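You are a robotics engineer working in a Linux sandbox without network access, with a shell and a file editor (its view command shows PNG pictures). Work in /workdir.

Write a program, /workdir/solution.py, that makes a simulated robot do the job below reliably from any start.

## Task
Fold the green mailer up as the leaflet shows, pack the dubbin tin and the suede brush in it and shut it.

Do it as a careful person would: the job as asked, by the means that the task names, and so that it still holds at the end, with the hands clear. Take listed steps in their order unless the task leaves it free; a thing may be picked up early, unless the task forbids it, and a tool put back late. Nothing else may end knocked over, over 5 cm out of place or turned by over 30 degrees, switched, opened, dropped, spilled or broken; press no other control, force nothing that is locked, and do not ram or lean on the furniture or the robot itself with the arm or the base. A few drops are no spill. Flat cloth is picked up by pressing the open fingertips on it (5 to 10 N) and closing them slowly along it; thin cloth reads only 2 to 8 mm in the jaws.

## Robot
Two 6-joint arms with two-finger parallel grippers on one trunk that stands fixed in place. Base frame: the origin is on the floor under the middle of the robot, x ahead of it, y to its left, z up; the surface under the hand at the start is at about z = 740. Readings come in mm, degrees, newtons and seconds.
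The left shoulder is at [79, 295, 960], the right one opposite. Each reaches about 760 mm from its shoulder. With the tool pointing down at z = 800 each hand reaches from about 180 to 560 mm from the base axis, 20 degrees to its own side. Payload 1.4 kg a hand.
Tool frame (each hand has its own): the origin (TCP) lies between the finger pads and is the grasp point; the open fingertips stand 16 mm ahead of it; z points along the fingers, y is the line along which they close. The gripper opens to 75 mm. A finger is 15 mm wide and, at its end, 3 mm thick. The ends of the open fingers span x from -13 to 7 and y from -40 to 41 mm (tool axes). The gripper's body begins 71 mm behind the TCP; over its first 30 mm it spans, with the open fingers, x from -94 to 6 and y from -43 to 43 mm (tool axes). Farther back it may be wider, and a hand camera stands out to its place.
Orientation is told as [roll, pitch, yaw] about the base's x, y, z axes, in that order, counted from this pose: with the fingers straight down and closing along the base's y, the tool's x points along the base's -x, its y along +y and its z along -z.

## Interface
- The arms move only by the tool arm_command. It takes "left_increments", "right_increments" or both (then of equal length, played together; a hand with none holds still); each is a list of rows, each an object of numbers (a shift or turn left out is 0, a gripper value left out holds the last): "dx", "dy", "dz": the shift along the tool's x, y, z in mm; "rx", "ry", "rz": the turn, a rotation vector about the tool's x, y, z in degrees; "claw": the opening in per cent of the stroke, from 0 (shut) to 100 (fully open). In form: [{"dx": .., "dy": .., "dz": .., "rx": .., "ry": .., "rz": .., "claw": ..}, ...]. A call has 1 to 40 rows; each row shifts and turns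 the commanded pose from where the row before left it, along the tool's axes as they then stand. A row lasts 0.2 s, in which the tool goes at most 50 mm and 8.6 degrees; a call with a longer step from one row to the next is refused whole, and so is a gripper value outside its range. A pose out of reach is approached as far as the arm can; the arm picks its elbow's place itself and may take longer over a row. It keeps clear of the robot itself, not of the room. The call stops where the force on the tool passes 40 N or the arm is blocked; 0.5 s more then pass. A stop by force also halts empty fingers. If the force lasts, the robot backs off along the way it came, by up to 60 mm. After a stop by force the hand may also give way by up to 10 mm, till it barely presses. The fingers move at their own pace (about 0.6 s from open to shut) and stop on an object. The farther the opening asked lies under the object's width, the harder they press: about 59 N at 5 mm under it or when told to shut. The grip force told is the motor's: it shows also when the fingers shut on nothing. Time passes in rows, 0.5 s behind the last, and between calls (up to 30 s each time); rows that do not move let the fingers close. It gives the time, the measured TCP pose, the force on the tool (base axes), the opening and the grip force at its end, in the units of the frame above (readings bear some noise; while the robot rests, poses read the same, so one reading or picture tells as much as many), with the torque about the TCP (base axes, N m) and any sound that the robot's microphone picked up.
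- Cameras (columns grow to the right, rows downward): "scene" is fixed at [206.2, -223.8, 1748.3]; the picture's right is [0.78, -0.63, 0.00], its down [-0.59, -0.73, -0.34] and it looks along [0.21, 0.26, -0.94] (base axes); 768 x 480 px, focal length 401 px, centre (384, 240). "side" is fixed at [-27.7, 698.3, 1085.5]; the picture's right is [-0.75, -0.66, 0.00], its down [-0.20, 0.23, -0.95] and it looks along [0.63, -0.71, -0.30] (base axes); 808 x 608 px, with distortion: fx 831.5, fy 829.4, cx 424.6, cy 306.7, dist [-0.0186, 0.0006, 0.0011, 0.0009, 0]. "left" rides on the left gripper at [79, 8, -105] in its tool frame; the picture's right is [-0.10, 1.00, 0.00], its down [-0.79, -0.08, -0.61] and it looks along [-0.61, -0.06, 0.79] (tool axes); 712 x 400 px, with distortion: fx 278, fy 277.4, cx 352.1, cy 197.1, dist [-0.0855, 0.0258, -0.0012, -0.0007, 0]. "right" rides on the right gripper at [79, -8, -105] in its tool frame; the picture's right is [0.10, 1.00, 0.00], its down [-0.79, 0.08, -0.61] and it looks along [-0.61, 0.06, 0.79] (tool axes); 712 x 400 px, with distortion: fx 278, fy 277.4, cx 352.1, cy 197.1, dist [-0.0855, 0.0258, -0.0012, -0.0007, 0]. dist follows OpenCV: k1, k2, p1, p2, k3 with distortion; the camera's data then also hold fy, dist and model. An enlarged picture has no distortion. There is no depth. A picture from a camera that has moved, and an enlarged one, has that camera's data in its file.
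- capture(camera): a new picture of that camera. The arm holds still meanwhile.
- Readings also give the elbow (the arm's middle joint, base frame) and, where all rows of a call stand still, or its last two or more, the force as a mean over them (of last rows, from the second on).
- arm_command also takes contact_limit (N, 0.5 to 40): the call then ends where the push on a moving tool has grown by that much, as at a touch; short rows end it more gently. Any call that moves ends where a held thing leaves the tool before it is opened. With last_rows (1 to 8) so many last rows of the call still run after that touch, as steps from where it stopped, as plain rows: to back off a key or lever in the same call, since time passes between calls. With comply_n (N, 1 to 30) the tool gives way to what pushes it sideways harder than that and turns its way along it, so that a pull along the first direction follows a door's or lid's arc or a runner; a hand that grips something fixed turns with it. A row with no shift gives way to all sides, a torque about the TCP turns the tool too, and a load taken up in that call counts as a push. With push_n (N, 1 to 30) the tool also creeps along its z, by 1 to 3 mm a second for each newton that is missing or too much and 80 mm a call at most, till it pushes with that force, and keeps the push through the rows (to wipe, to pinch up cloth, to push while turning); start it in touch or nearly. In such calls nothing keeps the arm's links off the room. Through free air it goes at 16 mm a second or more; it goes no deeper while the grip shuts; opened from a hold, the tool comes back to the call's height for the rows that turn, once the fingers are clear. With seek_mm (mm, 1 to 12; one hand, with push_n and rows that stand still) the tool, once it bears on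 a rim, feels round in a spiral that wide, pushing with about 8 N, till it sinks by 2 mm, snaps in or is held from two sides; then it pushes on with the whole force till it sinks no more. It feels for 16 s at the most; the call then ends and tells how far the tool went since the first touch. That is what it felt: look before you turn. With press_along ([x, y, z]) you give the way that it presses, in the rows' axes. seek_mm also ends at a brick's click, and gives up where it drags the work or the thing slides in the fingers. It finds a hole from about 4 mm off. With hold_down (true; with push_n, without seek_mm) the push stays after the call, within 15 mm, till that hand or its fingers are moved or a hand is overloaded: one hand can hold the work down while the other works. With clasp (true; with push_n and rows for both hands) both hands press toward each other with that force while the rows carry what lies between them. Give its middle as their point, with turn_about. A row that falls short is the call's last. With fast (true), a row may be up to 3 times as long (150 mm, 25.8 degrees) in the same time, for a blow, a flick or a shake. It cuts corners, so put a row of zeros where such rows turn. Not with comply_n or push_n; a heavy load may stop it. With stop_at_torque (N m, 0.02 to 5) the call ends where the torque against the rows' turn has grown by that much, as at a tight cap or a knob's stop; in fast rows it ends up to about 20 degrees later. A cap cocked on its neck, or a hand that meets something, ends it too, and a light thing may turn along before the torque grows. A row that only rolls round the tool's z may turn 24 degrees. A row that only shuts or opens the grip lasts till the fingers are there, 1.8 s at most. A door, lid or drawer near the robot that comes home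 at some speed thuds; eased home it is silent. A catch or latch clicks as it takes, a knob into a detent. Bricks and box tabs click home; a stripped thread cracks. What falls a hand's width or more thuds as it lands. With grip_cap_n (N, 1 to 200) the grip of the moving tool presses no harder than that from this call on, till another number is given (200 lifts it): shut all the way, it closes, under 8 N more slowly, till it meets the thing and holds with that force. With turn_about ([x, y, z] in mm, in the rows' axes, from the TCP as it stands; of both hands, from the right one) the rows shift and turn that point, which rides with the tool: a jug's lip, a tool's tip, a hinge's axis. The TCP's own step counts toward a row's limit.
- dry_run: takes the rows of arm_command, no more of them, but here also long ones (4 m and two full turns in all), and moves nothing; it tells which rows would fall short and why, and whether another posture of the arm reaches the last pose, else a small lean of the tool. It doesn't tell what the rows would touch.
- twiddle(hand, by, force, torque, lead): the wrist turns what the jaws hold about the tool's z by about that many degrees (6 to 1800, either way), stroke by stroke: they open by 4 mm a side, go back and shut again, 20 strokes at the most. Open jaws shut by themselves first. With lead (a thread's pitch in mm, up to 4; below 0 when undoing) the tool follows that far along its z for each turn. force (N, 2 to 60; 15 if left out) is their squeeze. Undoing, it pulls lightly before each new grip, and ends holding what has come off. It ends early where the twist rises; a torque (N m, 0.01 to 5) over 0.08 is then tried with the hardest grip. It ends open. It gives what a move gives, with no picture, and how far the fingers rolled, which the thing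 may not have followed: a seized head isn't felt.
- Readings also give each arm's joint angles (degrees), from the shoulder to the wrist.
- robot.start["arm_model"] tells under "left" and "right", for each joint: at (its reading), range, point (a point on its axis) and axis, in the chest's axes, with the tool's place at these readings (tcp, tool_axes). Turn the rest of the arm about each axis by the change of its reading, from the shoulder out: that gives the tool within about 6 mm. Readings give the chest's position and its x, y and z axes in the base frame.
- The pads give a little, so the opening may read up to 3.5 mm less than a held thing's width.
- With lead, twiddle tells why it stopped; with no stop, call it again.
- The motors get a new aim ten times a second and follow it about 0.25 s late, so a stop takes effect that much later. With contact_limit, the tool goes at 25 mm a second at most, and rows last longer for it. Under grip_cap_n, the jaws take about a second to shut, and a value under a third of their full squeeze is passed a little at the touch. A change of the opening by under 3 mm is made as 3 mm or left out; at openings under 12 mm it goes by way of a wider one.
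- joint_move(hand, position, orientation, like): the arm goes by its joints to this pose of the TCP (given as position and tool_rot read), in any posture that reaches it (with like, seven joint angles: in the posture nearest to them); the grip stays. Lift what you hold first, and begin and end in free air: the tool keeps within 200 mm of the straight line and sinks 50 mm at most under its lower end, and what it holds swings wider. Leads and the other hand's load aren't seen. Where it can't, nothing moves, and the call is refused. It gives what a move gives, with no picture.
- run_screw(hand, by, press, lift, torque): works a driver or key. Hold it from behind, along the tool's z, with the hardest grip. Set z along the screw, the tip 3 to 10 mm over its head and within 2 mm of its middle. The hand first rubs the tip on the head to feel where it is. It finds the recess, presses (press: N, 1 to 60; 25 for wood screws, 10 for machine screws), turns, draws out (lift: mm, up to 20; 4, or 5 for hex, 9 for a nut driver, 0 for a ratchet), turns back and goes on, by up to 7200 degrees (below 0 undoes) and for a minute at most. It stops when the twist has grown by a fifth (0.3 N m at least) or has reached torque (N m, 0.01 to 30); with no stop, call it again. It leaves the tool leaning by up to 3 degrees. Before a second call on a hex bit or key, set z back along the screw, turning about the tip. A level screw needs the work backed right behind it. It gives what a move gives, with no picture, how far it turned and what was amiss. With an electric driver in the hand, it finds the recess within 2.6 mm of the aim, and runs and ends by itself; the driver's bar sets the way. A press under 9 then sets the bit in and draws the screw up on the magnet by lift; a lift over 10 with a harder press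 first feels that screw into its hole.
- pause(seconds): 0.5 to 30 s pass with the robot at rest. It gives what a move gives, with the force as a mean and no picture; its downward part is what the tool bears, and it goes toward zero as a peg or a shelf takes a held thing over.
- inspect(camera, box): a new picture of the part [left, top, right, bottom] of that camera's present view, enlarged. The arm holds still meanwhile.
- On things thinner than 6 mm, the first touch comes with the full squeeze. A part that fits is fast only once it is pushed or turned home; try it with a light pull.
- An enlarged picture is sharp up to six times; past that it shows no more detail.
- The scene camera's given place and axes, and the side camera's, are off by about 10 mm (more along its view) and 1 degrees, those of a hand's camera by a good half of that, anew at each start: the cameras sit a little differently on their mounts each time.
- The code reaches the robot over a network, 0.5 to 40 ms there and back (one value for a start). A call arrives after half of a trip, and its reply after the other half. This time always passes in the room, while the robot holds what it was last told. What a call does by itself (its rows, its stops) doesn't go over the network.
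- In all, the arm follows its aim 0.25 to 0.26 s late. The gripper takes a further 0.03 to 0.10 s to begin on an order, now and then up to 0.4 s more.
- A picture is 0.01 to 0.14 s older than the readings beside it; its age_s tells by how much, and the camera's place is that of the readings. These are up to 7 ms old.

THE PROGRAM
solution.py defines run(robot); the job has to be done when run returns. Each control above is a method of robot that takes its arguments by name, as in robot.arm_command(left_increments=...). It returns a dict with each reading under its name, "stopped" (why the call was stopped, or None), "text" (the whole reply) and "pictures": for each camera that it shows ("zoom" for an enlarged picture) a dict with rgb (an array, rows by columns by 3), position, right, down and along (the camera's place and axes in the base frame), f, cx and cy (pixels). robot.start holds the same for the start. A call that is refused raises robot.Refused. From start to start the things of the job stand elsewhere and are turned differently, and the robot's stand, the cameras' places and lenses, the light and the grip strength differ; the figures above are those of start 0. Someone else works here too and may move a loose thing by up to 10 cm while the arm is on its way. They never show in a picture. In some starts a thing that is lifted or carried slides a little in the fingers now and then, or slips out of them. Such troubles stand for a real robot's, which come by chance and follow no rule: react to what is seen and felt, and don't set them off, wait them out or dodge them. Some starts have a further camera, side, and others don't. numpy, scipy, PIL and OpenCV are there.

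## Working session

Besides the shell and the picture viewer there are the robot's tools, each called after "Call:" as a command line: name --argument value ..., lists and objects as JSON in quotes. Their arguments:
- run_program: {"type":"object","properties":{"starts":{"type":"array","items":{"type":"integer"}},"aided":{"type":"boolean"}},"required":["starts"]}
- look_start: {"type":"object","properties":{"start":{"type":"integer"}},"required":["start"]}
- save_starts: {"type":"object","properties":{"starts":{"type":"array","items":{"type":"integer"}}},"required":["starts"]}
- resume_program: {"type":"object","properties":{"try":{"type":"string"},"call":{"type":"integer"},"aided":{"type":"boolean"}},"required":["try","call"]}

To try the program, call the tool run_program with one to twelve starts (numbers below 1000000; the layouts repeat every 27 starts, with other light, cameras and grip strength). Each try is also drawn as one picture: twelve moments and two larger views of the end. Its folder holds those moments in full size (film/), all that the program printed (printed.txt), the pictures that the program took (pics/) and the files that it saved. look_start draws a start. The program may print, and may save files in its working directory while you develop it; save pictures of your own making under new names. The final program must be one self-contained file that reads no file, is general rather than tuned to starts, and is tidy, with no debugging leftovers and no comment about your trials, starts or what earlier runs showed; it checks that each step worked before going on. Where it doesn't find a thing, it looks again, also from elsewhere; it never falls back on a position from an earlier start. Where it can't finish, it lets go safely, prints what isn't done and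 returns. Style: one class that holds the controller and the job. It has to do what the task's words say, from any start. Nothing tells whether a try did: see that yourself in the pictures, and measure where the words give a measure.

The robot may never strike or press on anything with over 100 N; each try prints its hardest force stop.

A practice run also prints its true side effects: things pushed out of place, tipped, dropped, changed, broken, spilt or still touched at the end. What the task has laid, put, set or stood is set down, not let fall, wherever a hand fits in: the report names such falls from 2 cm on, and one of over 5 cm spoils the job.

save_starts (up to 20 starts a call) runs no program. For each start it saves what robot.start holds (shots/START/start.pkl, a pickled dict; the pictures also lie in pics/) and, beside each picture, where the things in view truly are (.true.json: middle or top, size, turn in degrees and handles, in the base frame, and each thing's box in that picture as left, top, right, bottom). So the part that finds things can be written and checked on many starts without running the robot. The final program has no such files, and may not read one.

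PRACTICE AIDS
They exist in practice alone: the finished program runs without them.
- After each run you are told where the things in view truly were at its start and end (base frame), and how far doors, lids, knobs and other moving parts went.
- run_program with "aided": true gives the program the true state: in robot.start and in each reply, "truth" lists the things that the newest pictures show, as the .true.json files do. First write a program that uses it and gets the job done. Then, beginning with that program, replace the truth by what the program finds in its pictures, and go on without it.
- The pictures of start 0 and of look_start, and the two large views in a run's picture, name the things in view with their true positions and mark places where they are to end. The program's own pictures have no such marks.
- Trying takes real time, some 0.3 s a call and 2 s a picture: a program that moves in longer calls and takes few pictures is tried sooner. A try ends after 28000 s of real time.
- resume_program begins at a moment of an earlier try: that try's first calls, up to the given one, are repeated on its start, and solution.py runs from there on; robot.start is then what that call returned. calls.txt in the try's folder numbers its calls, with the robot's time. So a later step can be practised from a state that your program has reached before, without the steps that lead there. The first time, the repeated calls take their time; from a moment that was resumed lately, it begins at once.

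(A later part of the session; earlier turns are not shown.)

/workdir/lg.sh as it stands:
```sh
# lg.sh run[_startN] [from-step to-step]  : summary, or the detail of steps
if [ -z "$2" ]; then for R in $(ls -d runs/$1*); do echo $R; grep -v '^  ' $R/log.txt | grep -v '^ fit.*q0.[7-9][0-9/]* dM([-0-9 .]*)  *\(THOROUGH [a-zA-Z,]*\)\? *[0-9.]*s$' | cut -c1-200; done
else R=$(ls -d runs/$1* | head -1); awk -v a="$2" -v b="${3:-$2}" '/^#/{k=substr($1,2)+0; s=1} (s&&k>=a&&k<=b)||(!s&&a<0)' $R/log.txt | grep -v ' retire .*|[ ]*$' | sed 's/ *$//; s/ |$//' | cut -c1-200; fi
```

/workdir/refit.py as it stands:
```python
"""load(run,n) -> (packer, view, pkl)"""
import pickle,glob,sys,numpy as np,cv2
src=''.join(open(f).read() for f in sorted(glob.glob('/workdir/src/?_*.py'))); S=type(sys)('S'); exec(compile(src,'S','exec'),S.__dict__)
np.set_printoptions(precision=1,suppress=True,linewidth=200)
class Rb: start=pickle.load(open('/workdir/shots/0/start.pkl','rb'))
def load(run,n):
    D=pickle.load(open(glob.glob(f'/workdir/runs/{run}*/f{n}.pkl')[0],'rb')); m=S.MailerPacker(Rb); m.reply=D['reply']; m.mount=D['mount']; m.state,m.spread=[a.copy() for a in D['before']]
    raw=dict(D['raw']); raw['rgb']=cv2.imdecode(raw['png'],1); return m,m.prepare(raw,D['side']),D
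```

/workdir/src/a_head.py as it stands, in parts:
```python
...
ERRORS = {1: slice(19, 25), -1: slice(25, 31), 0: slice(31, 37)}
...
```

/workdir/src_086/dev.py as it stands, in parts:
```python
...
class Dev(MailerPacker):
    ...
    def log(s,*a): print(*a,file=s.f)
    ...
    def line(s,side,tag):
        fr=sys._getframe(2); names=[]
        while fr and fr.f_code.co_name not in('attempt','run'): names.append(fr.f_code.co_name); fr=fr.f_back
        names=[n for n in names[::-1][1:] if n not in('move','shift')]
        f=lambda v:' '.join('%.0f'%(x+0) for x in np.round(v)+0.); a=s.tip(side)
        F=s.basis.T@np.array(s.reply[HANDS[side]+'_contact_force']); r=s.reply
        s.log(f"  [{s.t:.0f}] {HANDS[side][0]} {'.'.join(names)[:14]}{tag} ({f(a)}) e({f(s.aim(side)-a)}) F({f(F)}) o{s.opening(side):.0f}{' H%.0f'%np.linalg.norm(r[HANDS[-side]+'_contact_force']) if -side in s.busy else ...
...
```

View /workdir/v/t.png

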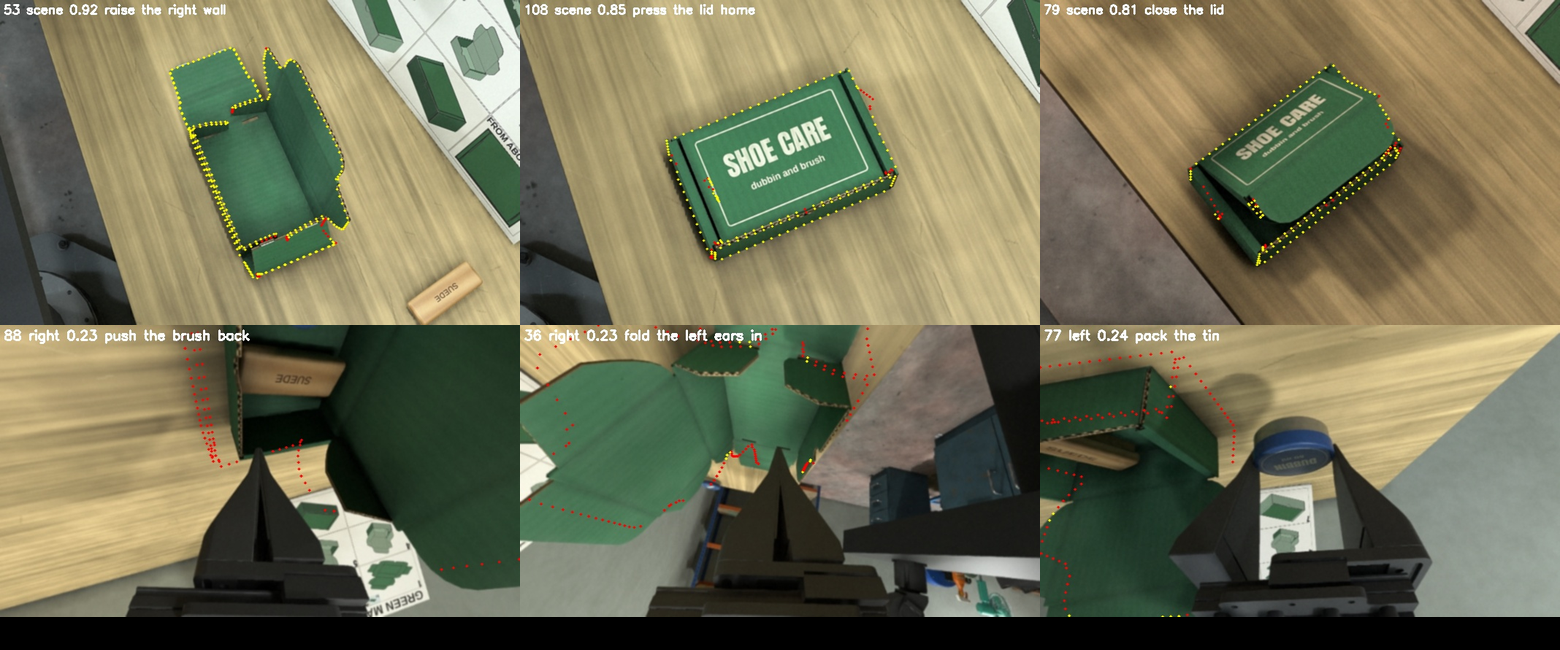

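```bash
cd /workdir; grep -E 'fit[0-9]+ right' runs/088_start17/log.txt | sed -e 's/dM([^)]*)//; s/OFF.*//; s/ [0-9.]*s$//' | awk '{printf "%s | ", $0; if (NR%2==0) print ""}' | sed 's/ right//g; s/  */ /g'; echo; grep -E 'fit[0-9]+ left' runs/088_start4/log.txt | tail -14| sed -e 's/dM([^)]*)//; s/OFF.*//; s/ [0-9.]*s$//' | awk '{printf "%s | ", $0; if (NR%2==0) print ""}' | sed 's/ left//g; s/  */ /g'; sh lg.sh 088_start4 23 | cut -c1-150
```

```text
 fit3 q0.81/279 [ 1.8 5. 0.3 0.4 -2.6 7.6] | fit18 q0.81/120 [ 2. 4.4 0.6 -0.2 -8.8 5.1] | 
 fit21 q0.79/118 [ 2.5 4.7 0.9 -2.4 -8.4 3.7] | fit24 q0.71/73 [ 1. 3.6 3. -6.1 -4.3 5.2] | 
 fit27 q0.71/111 [ 1.8 4.5 2.3 -2.9 -10.2 8.8] | fit34 q0.91/167 [ 0.1 5.1 3.3 -5.1 -5.7 4.9] | 
 fit36 q0.23/138 [ 0.1 5.1 3.3 -5. -5.6 4.9] | fit37 q0.87/122 [-4.7 2.2 2.3 14.7 4.8 8.9] | 
 fit41 q0.63/136 [-2.7 3.4 0.9 11.8 -4.2 12.4] | fit44 q0.85/195 [-0.2 3.7 3.4 4.1 -2.3 10. ] | 
 fit47 q0.81/73 [ 0. 3.1 3.7 3.1 -3.4 10.6] | fit50 q0.86/42 [ 0.4 3. 3.5 2.2 -4.1 10.5] | 
 fit53 q0.75/135 [ 1. 5.5 1. 7.9 -4.4 12.8] | fit56 q0.77/103 [-2.6 2.8 2.4 13.4 4.4 9.3] | 
 fit59 q0.89/95 [-4.3 2.8 1.6 14.8 5.8 9.6] | fit62 q0.89/105 [-4.6 3. 1.5 15.2 5.1 9.6] | 
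 fit65 q0.32/131 [-4.6 3. 1.6 16. 4.9 9.3] | fit66 q0.89/84 [ 0.3 4.6 -1.6 10.1 -6.1 14.8] | 
 fit72 q0.39/88 [ 0.2 4.6 -1.6 9.7 -6.3 15.2] | fit73 q0.62/121 [-3.2 2.5 2.4 3.6 3.8 9.1] | 
 fit77 q0.86/100 [-4.2 1.8 2.5 7.8 3.3 8.9] | fit82 q0.94/83 [-5.3 2.2 1.8 12.1 6.5 10.4] | 
 fit88 q0.23/76 [-5.4 2.2 1.7 12.4 6.6 10.2] | fit89 q0.25/76 [-5.4 2.2 1.7 12.4 6.6 10.2] | 
 fit93 q0.98/58 [ 1.5 3.4 -1.1 10.1 -14.6 5.8] | fit96 q0.84/65 [ 2.6 3.4 -0.9 6.8 -14.3 8.5] | 
 fit98 q0.94/101 [ 2.1 3.8 -0. 5.3 -12.3 7.3] | fit100 q0.94/48 [ 2.1 4.2 0.2 5.1 -11.5 7.8] | 
 fit102 q0.95/66 [ 2. 4.4 0.2 4.4 -11.7 7.9] | fit104 q0.90/84 [ 2. 4.4 0.2 4.7 -12.3 8.1] | 

 fit59 q0.87/132 [ 1.7 2.9 -4.6 7.4 -6.8 6. ] | fit63 q0.75/123 [ 0.1 3.4 -3.8 7.8 0. 8.9] | 
 fit66 q0.74/72 [-0.9 2.3 -5.8 2.4 1.5 9.9] | fit69 q0.90/132 [-2.5 3.9 -4.1 4.7 1.2 8.3] | 
 fit73 q0.47/79 [-2.5 3.9 -4.1 4. 2.6 8.4] | fit74 q0.92/83 [ 2.7 1.6 -5.4 5. -11.4 5. ] | 
 fit77 q0.24/103 [ 2.7 1.6 -5.3 5. -11.4 4.9] | fit78 q0.90/69 [-1.3 3.3 -2.7 7.4 2.5 8.8] | 
 fit81 q0.92/77 [ 2.3 3. -4. 4.5 -2. 5.1] | fit83 q0.96/82 [ 2.3 1.9 -4.8 4.6 -3.2 5.4] | 
 fit86 q0.87/120 [ 2.5 2.5 -4.2 6.1 -5.5 5.2] | fit90 q0.57/60 [ 2.4 2.5 -4.3 7.1 -5.4 4.9] | 
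 fit91 q0.82/52 [ 0.7 2.9 -6.2 1. 5.1 7. ] | fit94 q0.73/43 [ 0.3 2.3 -6.2 0.2 4.8 5.2] | 
#23 t1193.5 [F=89 B=90 lid=2 tk=-3 lfe=90 lbe=90 lo=90 lt=81 li=98 rfe=90 rbe=90 ro=90 rt=80 ri=99 M=444,54,-92] brush(23 -1 15 19) -> pack the tin
  [1198] l take.fly (-1 -28 75) e(1 3 0) F(0 0 1) o75
  find tin left c1.62 [416. 343.   0.] true [405.0, 355.0, 750.0] -71.0 0
  [1200] l take.fly (-1 0 41) e(1 4 1) F(-1 -3 1) o75
  [1201] l take.fly (0 0 41) e(0 4 1) F(0 -1 1) o75
  [1204] l take (0 2 11) e(0 2 -1) F(0 0 2) o75
  [1209] l take.grip (0 3 11) e(0 1 -1) F(-1 0 0) o0
!! pack the tin: the left hand does not hold what it should
  [1210] l retire.jaws (1 3 11) e(0 0 0) F(0 -1 0) o69
 fit76 scene q0.92/185 dM(0 -3 0.5)    0.1s
  find tin scene c0.91 [473. 416.   0.] true [479.0, 423.0, 750.0] -71.0 0
  find tin scene c0.93 [477. 416.   0.] true [479.0, 423.0, 750.0] -71.0 0
  find tin right c1.09 [ 479. -407.    0.] true [479.0, 423.0, 750.0] -71.0 0
  find tin left c1.66 [488. 426.   0.] true [479.0, 423.0, 750.0] -71.0 0
  find tin scene c1.67 [475. 418.   0.] true [479.0, 423.0, 750.0] -71.0 0
```

```bash
cd /workdir; cat > he.py <<'EOF'
import glob,re,pickle,numpy as np
from refit import S
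np.set_printoptions(precision=2,suppress=True,linewidth=200)
R=[]
for d in sorted(glob.glob('runs/088_start*')):
    st=int(d.split('start')[1]); log=open(d+'/log.txt').read()
    for n,h,q,c in re.findall(r'fit(\d+) (left|right) q([\d.]+)/(\d+)',log):
        if float(q)<0.75 or int(c)<70: continue
        D=pickle.load(open(f'{d}/f{n}.pkl','rb')); side=D['side']; r=D['reply']
        rot=S.Rotation.from_euler('xyz',r[f'{h}_tool_rot'],degrees=True).as_matrix()@S.DOWN
        R.append((st,side,int(n),*D['after'][S.ERRORS[side]],*(-rot[2]),*r[f'{h}_joint angles']))
R=np.array(R); np.save('he.npy',R)
E=R[:,3:9].copy()
for k in {(a,b) for a,b in R[:,:2]}:
    m=(R[:,0]==k[0])&(R[:,1]==k[1]); E[m]-=E[m].mean(0)
print(len(R),E.std(0)); print(np.corrcoef(E.T))
import matplotlib; matplotlib.use('Agg')
EOF
python3 he.py 2>&1 | grep -v Trace | head -9; cat > he2.py <<'EOF'
import numpy as np,cv2
R=np.load('he.npy'); im=np.full((900,1500,3),255,np.uint8)
keys=sorted({(a,b) for a,b in R[:,:2]})
for i,k in enumerate(keys):
    m=R[(R[:,0]==k[0])&(R[:,1]==k[1])]; x0,y0=(i%6)*250,(i//6)*225
    cv2.rectangle(im,(x0,y0),(x0+249,y0+224),(0,0,0)); cv2.line(im,(x0+125,y0),(x0+125,y0+224),(200,200,200)); cv2.line(im,(x0,y0+112),(x0+249,y0+112),(200,200,200)); cv2.putText(im,'%d %d'%k,(x0+3,y0+14),0,.45,(0,0,0))
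    for r in m:
        cv2.circle(im,(int(x0+125+r[10]*130),int(y0+112-r[3]*16)),3,(0,0,255),-1)
        cv2.circle(im,(int(x0+125+r[9]*130),int(y0+112-r[4]*16)),2,(255,0,0),-1)
cv2.imwrite('v/t.png',im)
EOF
python3 he2.py
```

```text
391 [1.16 0.64 0.61 2.59 2.79 2.1 ]
[[ 1.    0.08 -0.35 -0.25 -0.45 -0.1 ]
 [ 0.08  1.    0.01 -0.16 -0.08 -0.08]
 [-0.35  0.01  1.    0.08  0.21 -0.13]
 [-0.25 -0.16  0.08  1.    0.21  0.08]
 [-0.45 -0.08  0.21  0.21  1.    0.09]
 [-0.1  -0.08 -0.13  0.08  0.09  1.  ]]
  File "/workdir/he.py", line 17, in <module>
    import matplotlib; matplotlib.use('Agg')
```

View /workdir/v/t.png

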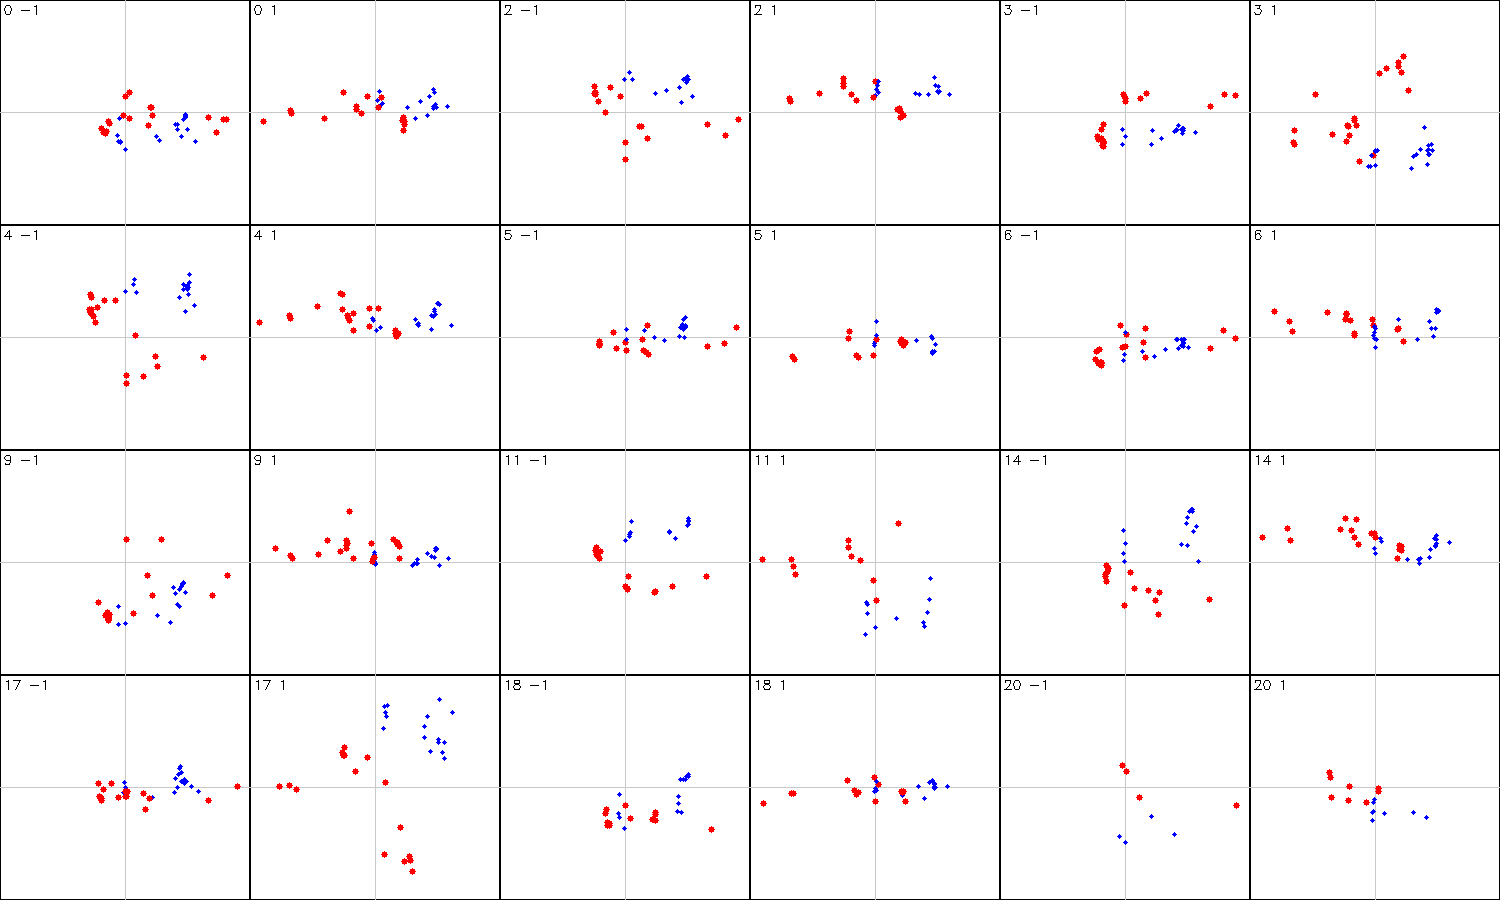

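```bash
cd /workdir; f(){ sh lg.sh 088_start$1 $2 | sed -e 's/ l[fb]e=[89][0-9]//g; s/ r[fb]e=[89][0-9]//g; s/ in= .*//; s/^#\([0-9]*\) .*->/#\1/' | grep -v 'retire\|back_box\|find' | cut -c1-110; }; f 0 25; f 3 33; f 17 31 | sed -n '2,6p'; f 17 33 | sed -n '2,6p'; f 4 31 | sed -n '2,6p'
```

```text
#25 close the lid
  fit77 left q0.65/44 dM(-1 6 -0.2) [-0.6 -0.4  3.5 -1.7  5.3 -3.9] OFF B:97/90 lid:-9/1  0.2s
  [1190] r fly (0 34 222) e(0 -3 0) F(1 1 0) o30 H1
  fit78 right q0.91/56 dM(-0 6 -0.3) [ 1.   0.3  1.7  3.3 -0.4  3.1] OFF B:97/90 lid:-9/1  0.1s
  [1193] r fly (-1 48 192) e(1 2 -3) F(-1 -1 0) o30 H2
  [1194] r steer (-2 43 173) e(3 0 3) F(3 3 1) o30 H2
  [1194] r steer (3 45 178) e(0 -2 2) F(-1 -1 0) o30 H2
  [1195] r steer (1 43 179) e(0 -2 2) F(4 4 1) o30 H1
  [1196] r steer (-3 12 165) e(3 0 2) F(2 2 3) o30 H1 | lid=11 tk=58
  [1197] r steer (-1 14 167) e(2 0 1) F(-2 -2 0) o30 H2 | lid=10
  [1198] r steer (0 -11 154) e(3 1 2) F(3 2 1) o30 H1 | B=91 lid=21 tk=63
  [1199] r steer (-2 -34 135) e(4 4 4) F(2 1 2) o30 H1 | B=92 lid=32 tk=67
  [1200] r steer (0 -29 139) e(4 1 2) F(-2 -1 0) o30 H1 | lid=28 tk=70
  [1201] r steer (-1 -42 120) e(4 4 4) F(0 -1 3) o30 H1 | lid=38 tk=75
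  [1202] r steer (1 -41 109) e(3 3 1) F(-1 -2 3) o30 H2 | lid=42 tk=87 M=442,-2,1
  [1203] r steer (2 -37 99) e(2 1 -3) F(0 -4 4) o30 H2 | lid=44 tk=100 M=443,-1,2
  [1204] r steer (3 -37 97) e(0 0 -4) F(-1 -3 5) o30 H1 | lid=45 tk=103
  [1205] r steer (7 -34 92) e(-6 -2 -11) F(0 -8 10) o31 H7 | B=91 lid=48 tk=102 M=446,3,4
  [1205] r steer (9 -32 90) e(-9 0 -14) F(-1 -11 11) o31 H8 | B=90 lid=50 M=447,4,5
  [1206] r steer (8 -33 75) e(-13 1 -16) F(-1 -18 14) o31 H15 | B=88 lid=70 tk=91 M=447,5,5,t7
  [1207] r steer (7 -30 74) e(-19 4 -17) F(0 -21 14) o31 H15 | B=85 lid=72 M=448,5,6,t7
  [1208] r steer (11 -30 68) e(-26 2 -25) F(0 -22 18) o31 H17 | B=83 lid=74 tk=88 M=450,9,8,t3
  [1209] r steer (12 -29 68) e(-27 2 -25) F(-2 -25 19) o31 H17 | M=451,10,8,t3
  [1209] r steer (15 -31 61) e(-30 2 -27) F(-1 -25 18) o31 H19 | F=89 lid=75 tk=85 M=453,13,10
  [1210] r steer (16 -30 61) e(-30 2 -27) F(-3 -25 21) o31 H19
  [1212] r  (-10 -54 102) e(-4 2 2) F(1 -1 0) o36 H2 | B=90 lid=52 tk=71 M=434,0,-1
  [1214] l  (3 157 70) e(-3 -1 6) F(0 -1 -1) o0 H1 |
 fit79 scene q0.81/167 dM(1 6 0.3)  OFF tk:96/58 rw:77/102  1.6s
 fit80 scene q0.80/167 dM(1 6 0.3)  OFF tk:93/58 rw:76/102 THOROUGH lbe,B 1.0s
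#33 close the lid
  fit101 left q0.85/38 dM(1 -3 0.0) [ 0.1 -1.3  0.9 -0.5 -2.3 -3.9] OFF rbe:79/90  0.2s
  [1614] r fly (0 29 224) e(0 0 -1) F(-4 -3 -2) o30 H1 | M=429,9,5
  fit102 right q0.81/70 dM(0 -2 -0.0) [-1.8 -2.6  4.7 -1.7 11.3 -0.1] OFF rbe:79/90  0.2s
  [1616] r fly (-6 44 189) e(6 1 0) F(-1 0 1) o30 H1
  [1617] r fly (-6 44 189) e(6 1 1) F(0 -1 0) o30 H2
  [1619] r fly (1 46 191) e(-1 -1 -1) F(-3 -2 -2) o30 H0
  [1620] r steer (-2 36 176) e(0 0 4) F(3 2 2) o30 H1
  [1620] r steer (3 39 181) e(-3 -3 1) F(-3 0 -1) o30 H1
  [1621] r steer (0 36 180) e(-2 -3 2) F(3 3 1) o30 H1
  [1622] r steer (0 15 170) e(-1 -1 2) F(3 2 1) o30 H2 | lid=9
  [1623] r steer (0 -6 160) e(-1 -3 1) F(2 2 1) o30 H1 | B=91 lid=18
  [1624] r steer (0 -32 143) e(-1 -1 0) F(2 2 0) o30 H1 | B=92 lid=29 tk=56 M=429,9,5,t2
  [1626] r steer (1 -45 120) e(-2 4 2) F(-1 0 2) o30 H1 | lid=38 tk=66 M=429,9,5
  [1627] r steer (1 -38 124) e(-3 0 -2) F(-2 -1 2) o30 H1 | lid=34 tk=71
  [1628] r steer (2 -41 107) e(-4 0 -1) F(-1 0 4) o30 H0 | lid=40 tk=82 M=430,10,5
  [1628] r steer (2 -38 99) e(-6 -1 -5) F(-1 -1 4) o30 H1 | lid=41 tk=91
  [1629] r steer (2 -38 96) e(-7 -1 -6) F(0 -1 4) o30 H1 | lid=42 tk=93
  [1630] r steer (2 -37 87) e(-9 -1 -8) F(0 -5 6) o30 H3 | B=91 lid=46 tk=98 M=430,11,5
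  [1631] r steer (3 -35 86) e(-10 -1 -9) F(-3 -8 8) o30 H4 | lid=47 M=430,12,5
  [1632] r steer (3 -34 76) e(-10 -2 -14) F(-2 -10 10) o30 H11 | B=90 lid=60 M=431,13,5,t7
  [1632] r steer (3 -32 72) e(-10 0 -13) F(-3 -14 11) o30 H14 | B=89 lid=67 tk=95 M=430,13,5,t11
  [1634] r steer (4 -28 69) e(-12 -4 -23) F(-3 -15 16) o31 H15 | B=85 lid=72 tk=94 M=431,13,5,t11
  [1634] r steer (4 -28 66) e(-14 -6 -27) F(-4 -17 18) o31 H13 | B=83 lid=74 tk=93 M=431,13,5,t10
  [1635] r steer (8 -32 58) e(-16 -6 -29) F(-4 -21 18) o31 H16 | M=433,16,7,t5
  [1636] r steer (8 -32 58) e(-15 -6 -29) F(-4 -20 17) o31 H16 |
  [1638] r  (0 -62 98) e(-7 0 1) F(0 1 -1) o35 H2 | B=90 lid=38 tk=54 M=434,12,7
  [1640] l  (3 157 71) e(-3 0 5) F(0 0 -1) o0 H1
 fit103 scene q0.62/119 dM(0 -3 0.6)  OFF tk:89/54 rbe:79/90  1.4s
 fit104 scene q0.86/112 dM(0 -3 0.5)  OFF tk:71/54 rbe:79/90 THOROUGH tk,lbe,B,lid 3.6s
  [1435] r fly (0 -68 131) e(0 -2 -1) F(0 -1 1) o0
  fit98 right q0.94/101 dM(0 5 0.1) [  2.1   3.8  -0.    5.3 -12.3   7.3] OFF rfe:79/90 lw:95/102  0.1s
  [1437] r fly (-3 -35 110) e(3 -1 2) F(-3 -2 0) o0
  [1440] r  (-3 -35 73) e(0 0 0) F(-3 -2 2) o0 | B=90 lid=79 tk=97 stopped in row 12 (right hand): the forc
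  [1442] r  (-3 -35 71) e(0 0 -2) F(0 -1 10) o0
  [1489] r fly (-3 -71 133) e(3 1 -3) F(0 -1 1) o0
  fit102 right q0.95/66 dM(0 6 -0.2) [  2.    4.4   0.2   4.4 -11.7   7.9] OFF rfe:79/90 lw:95/102  0.1s
  [1492] r fly (-4 -37 112) e(4 1 0) F(-2 -1 -1) o0
  [1493] r fly (-4 -37 112) e(4 1 0) F(-3 -2 0) o0
  [1494] r fly (1 -36 113) e(-1 0 -1) F(-2 -2 1) o0
  [1544] r fly (-3 -71 130) e(3 1 0) F(-1 0 1) o0
  fit97 right q0.94/85 dM(1 -3 0.9) [ 1.7  0.9 -2.7 -0.2 -5.2 -5.6] OFF lw:95/102  0.1s
  [1546] r fly (-4 -38 113) e(4 2 -1) F(-3 -2 0) o0
  [1547] r fly (-4 -38 113) e(4 2 -1) F(-2 -1 0) o0
  [1549] r fly (1 -36 113) e(-1 0 -1) F(-2 -1 0) o0
```

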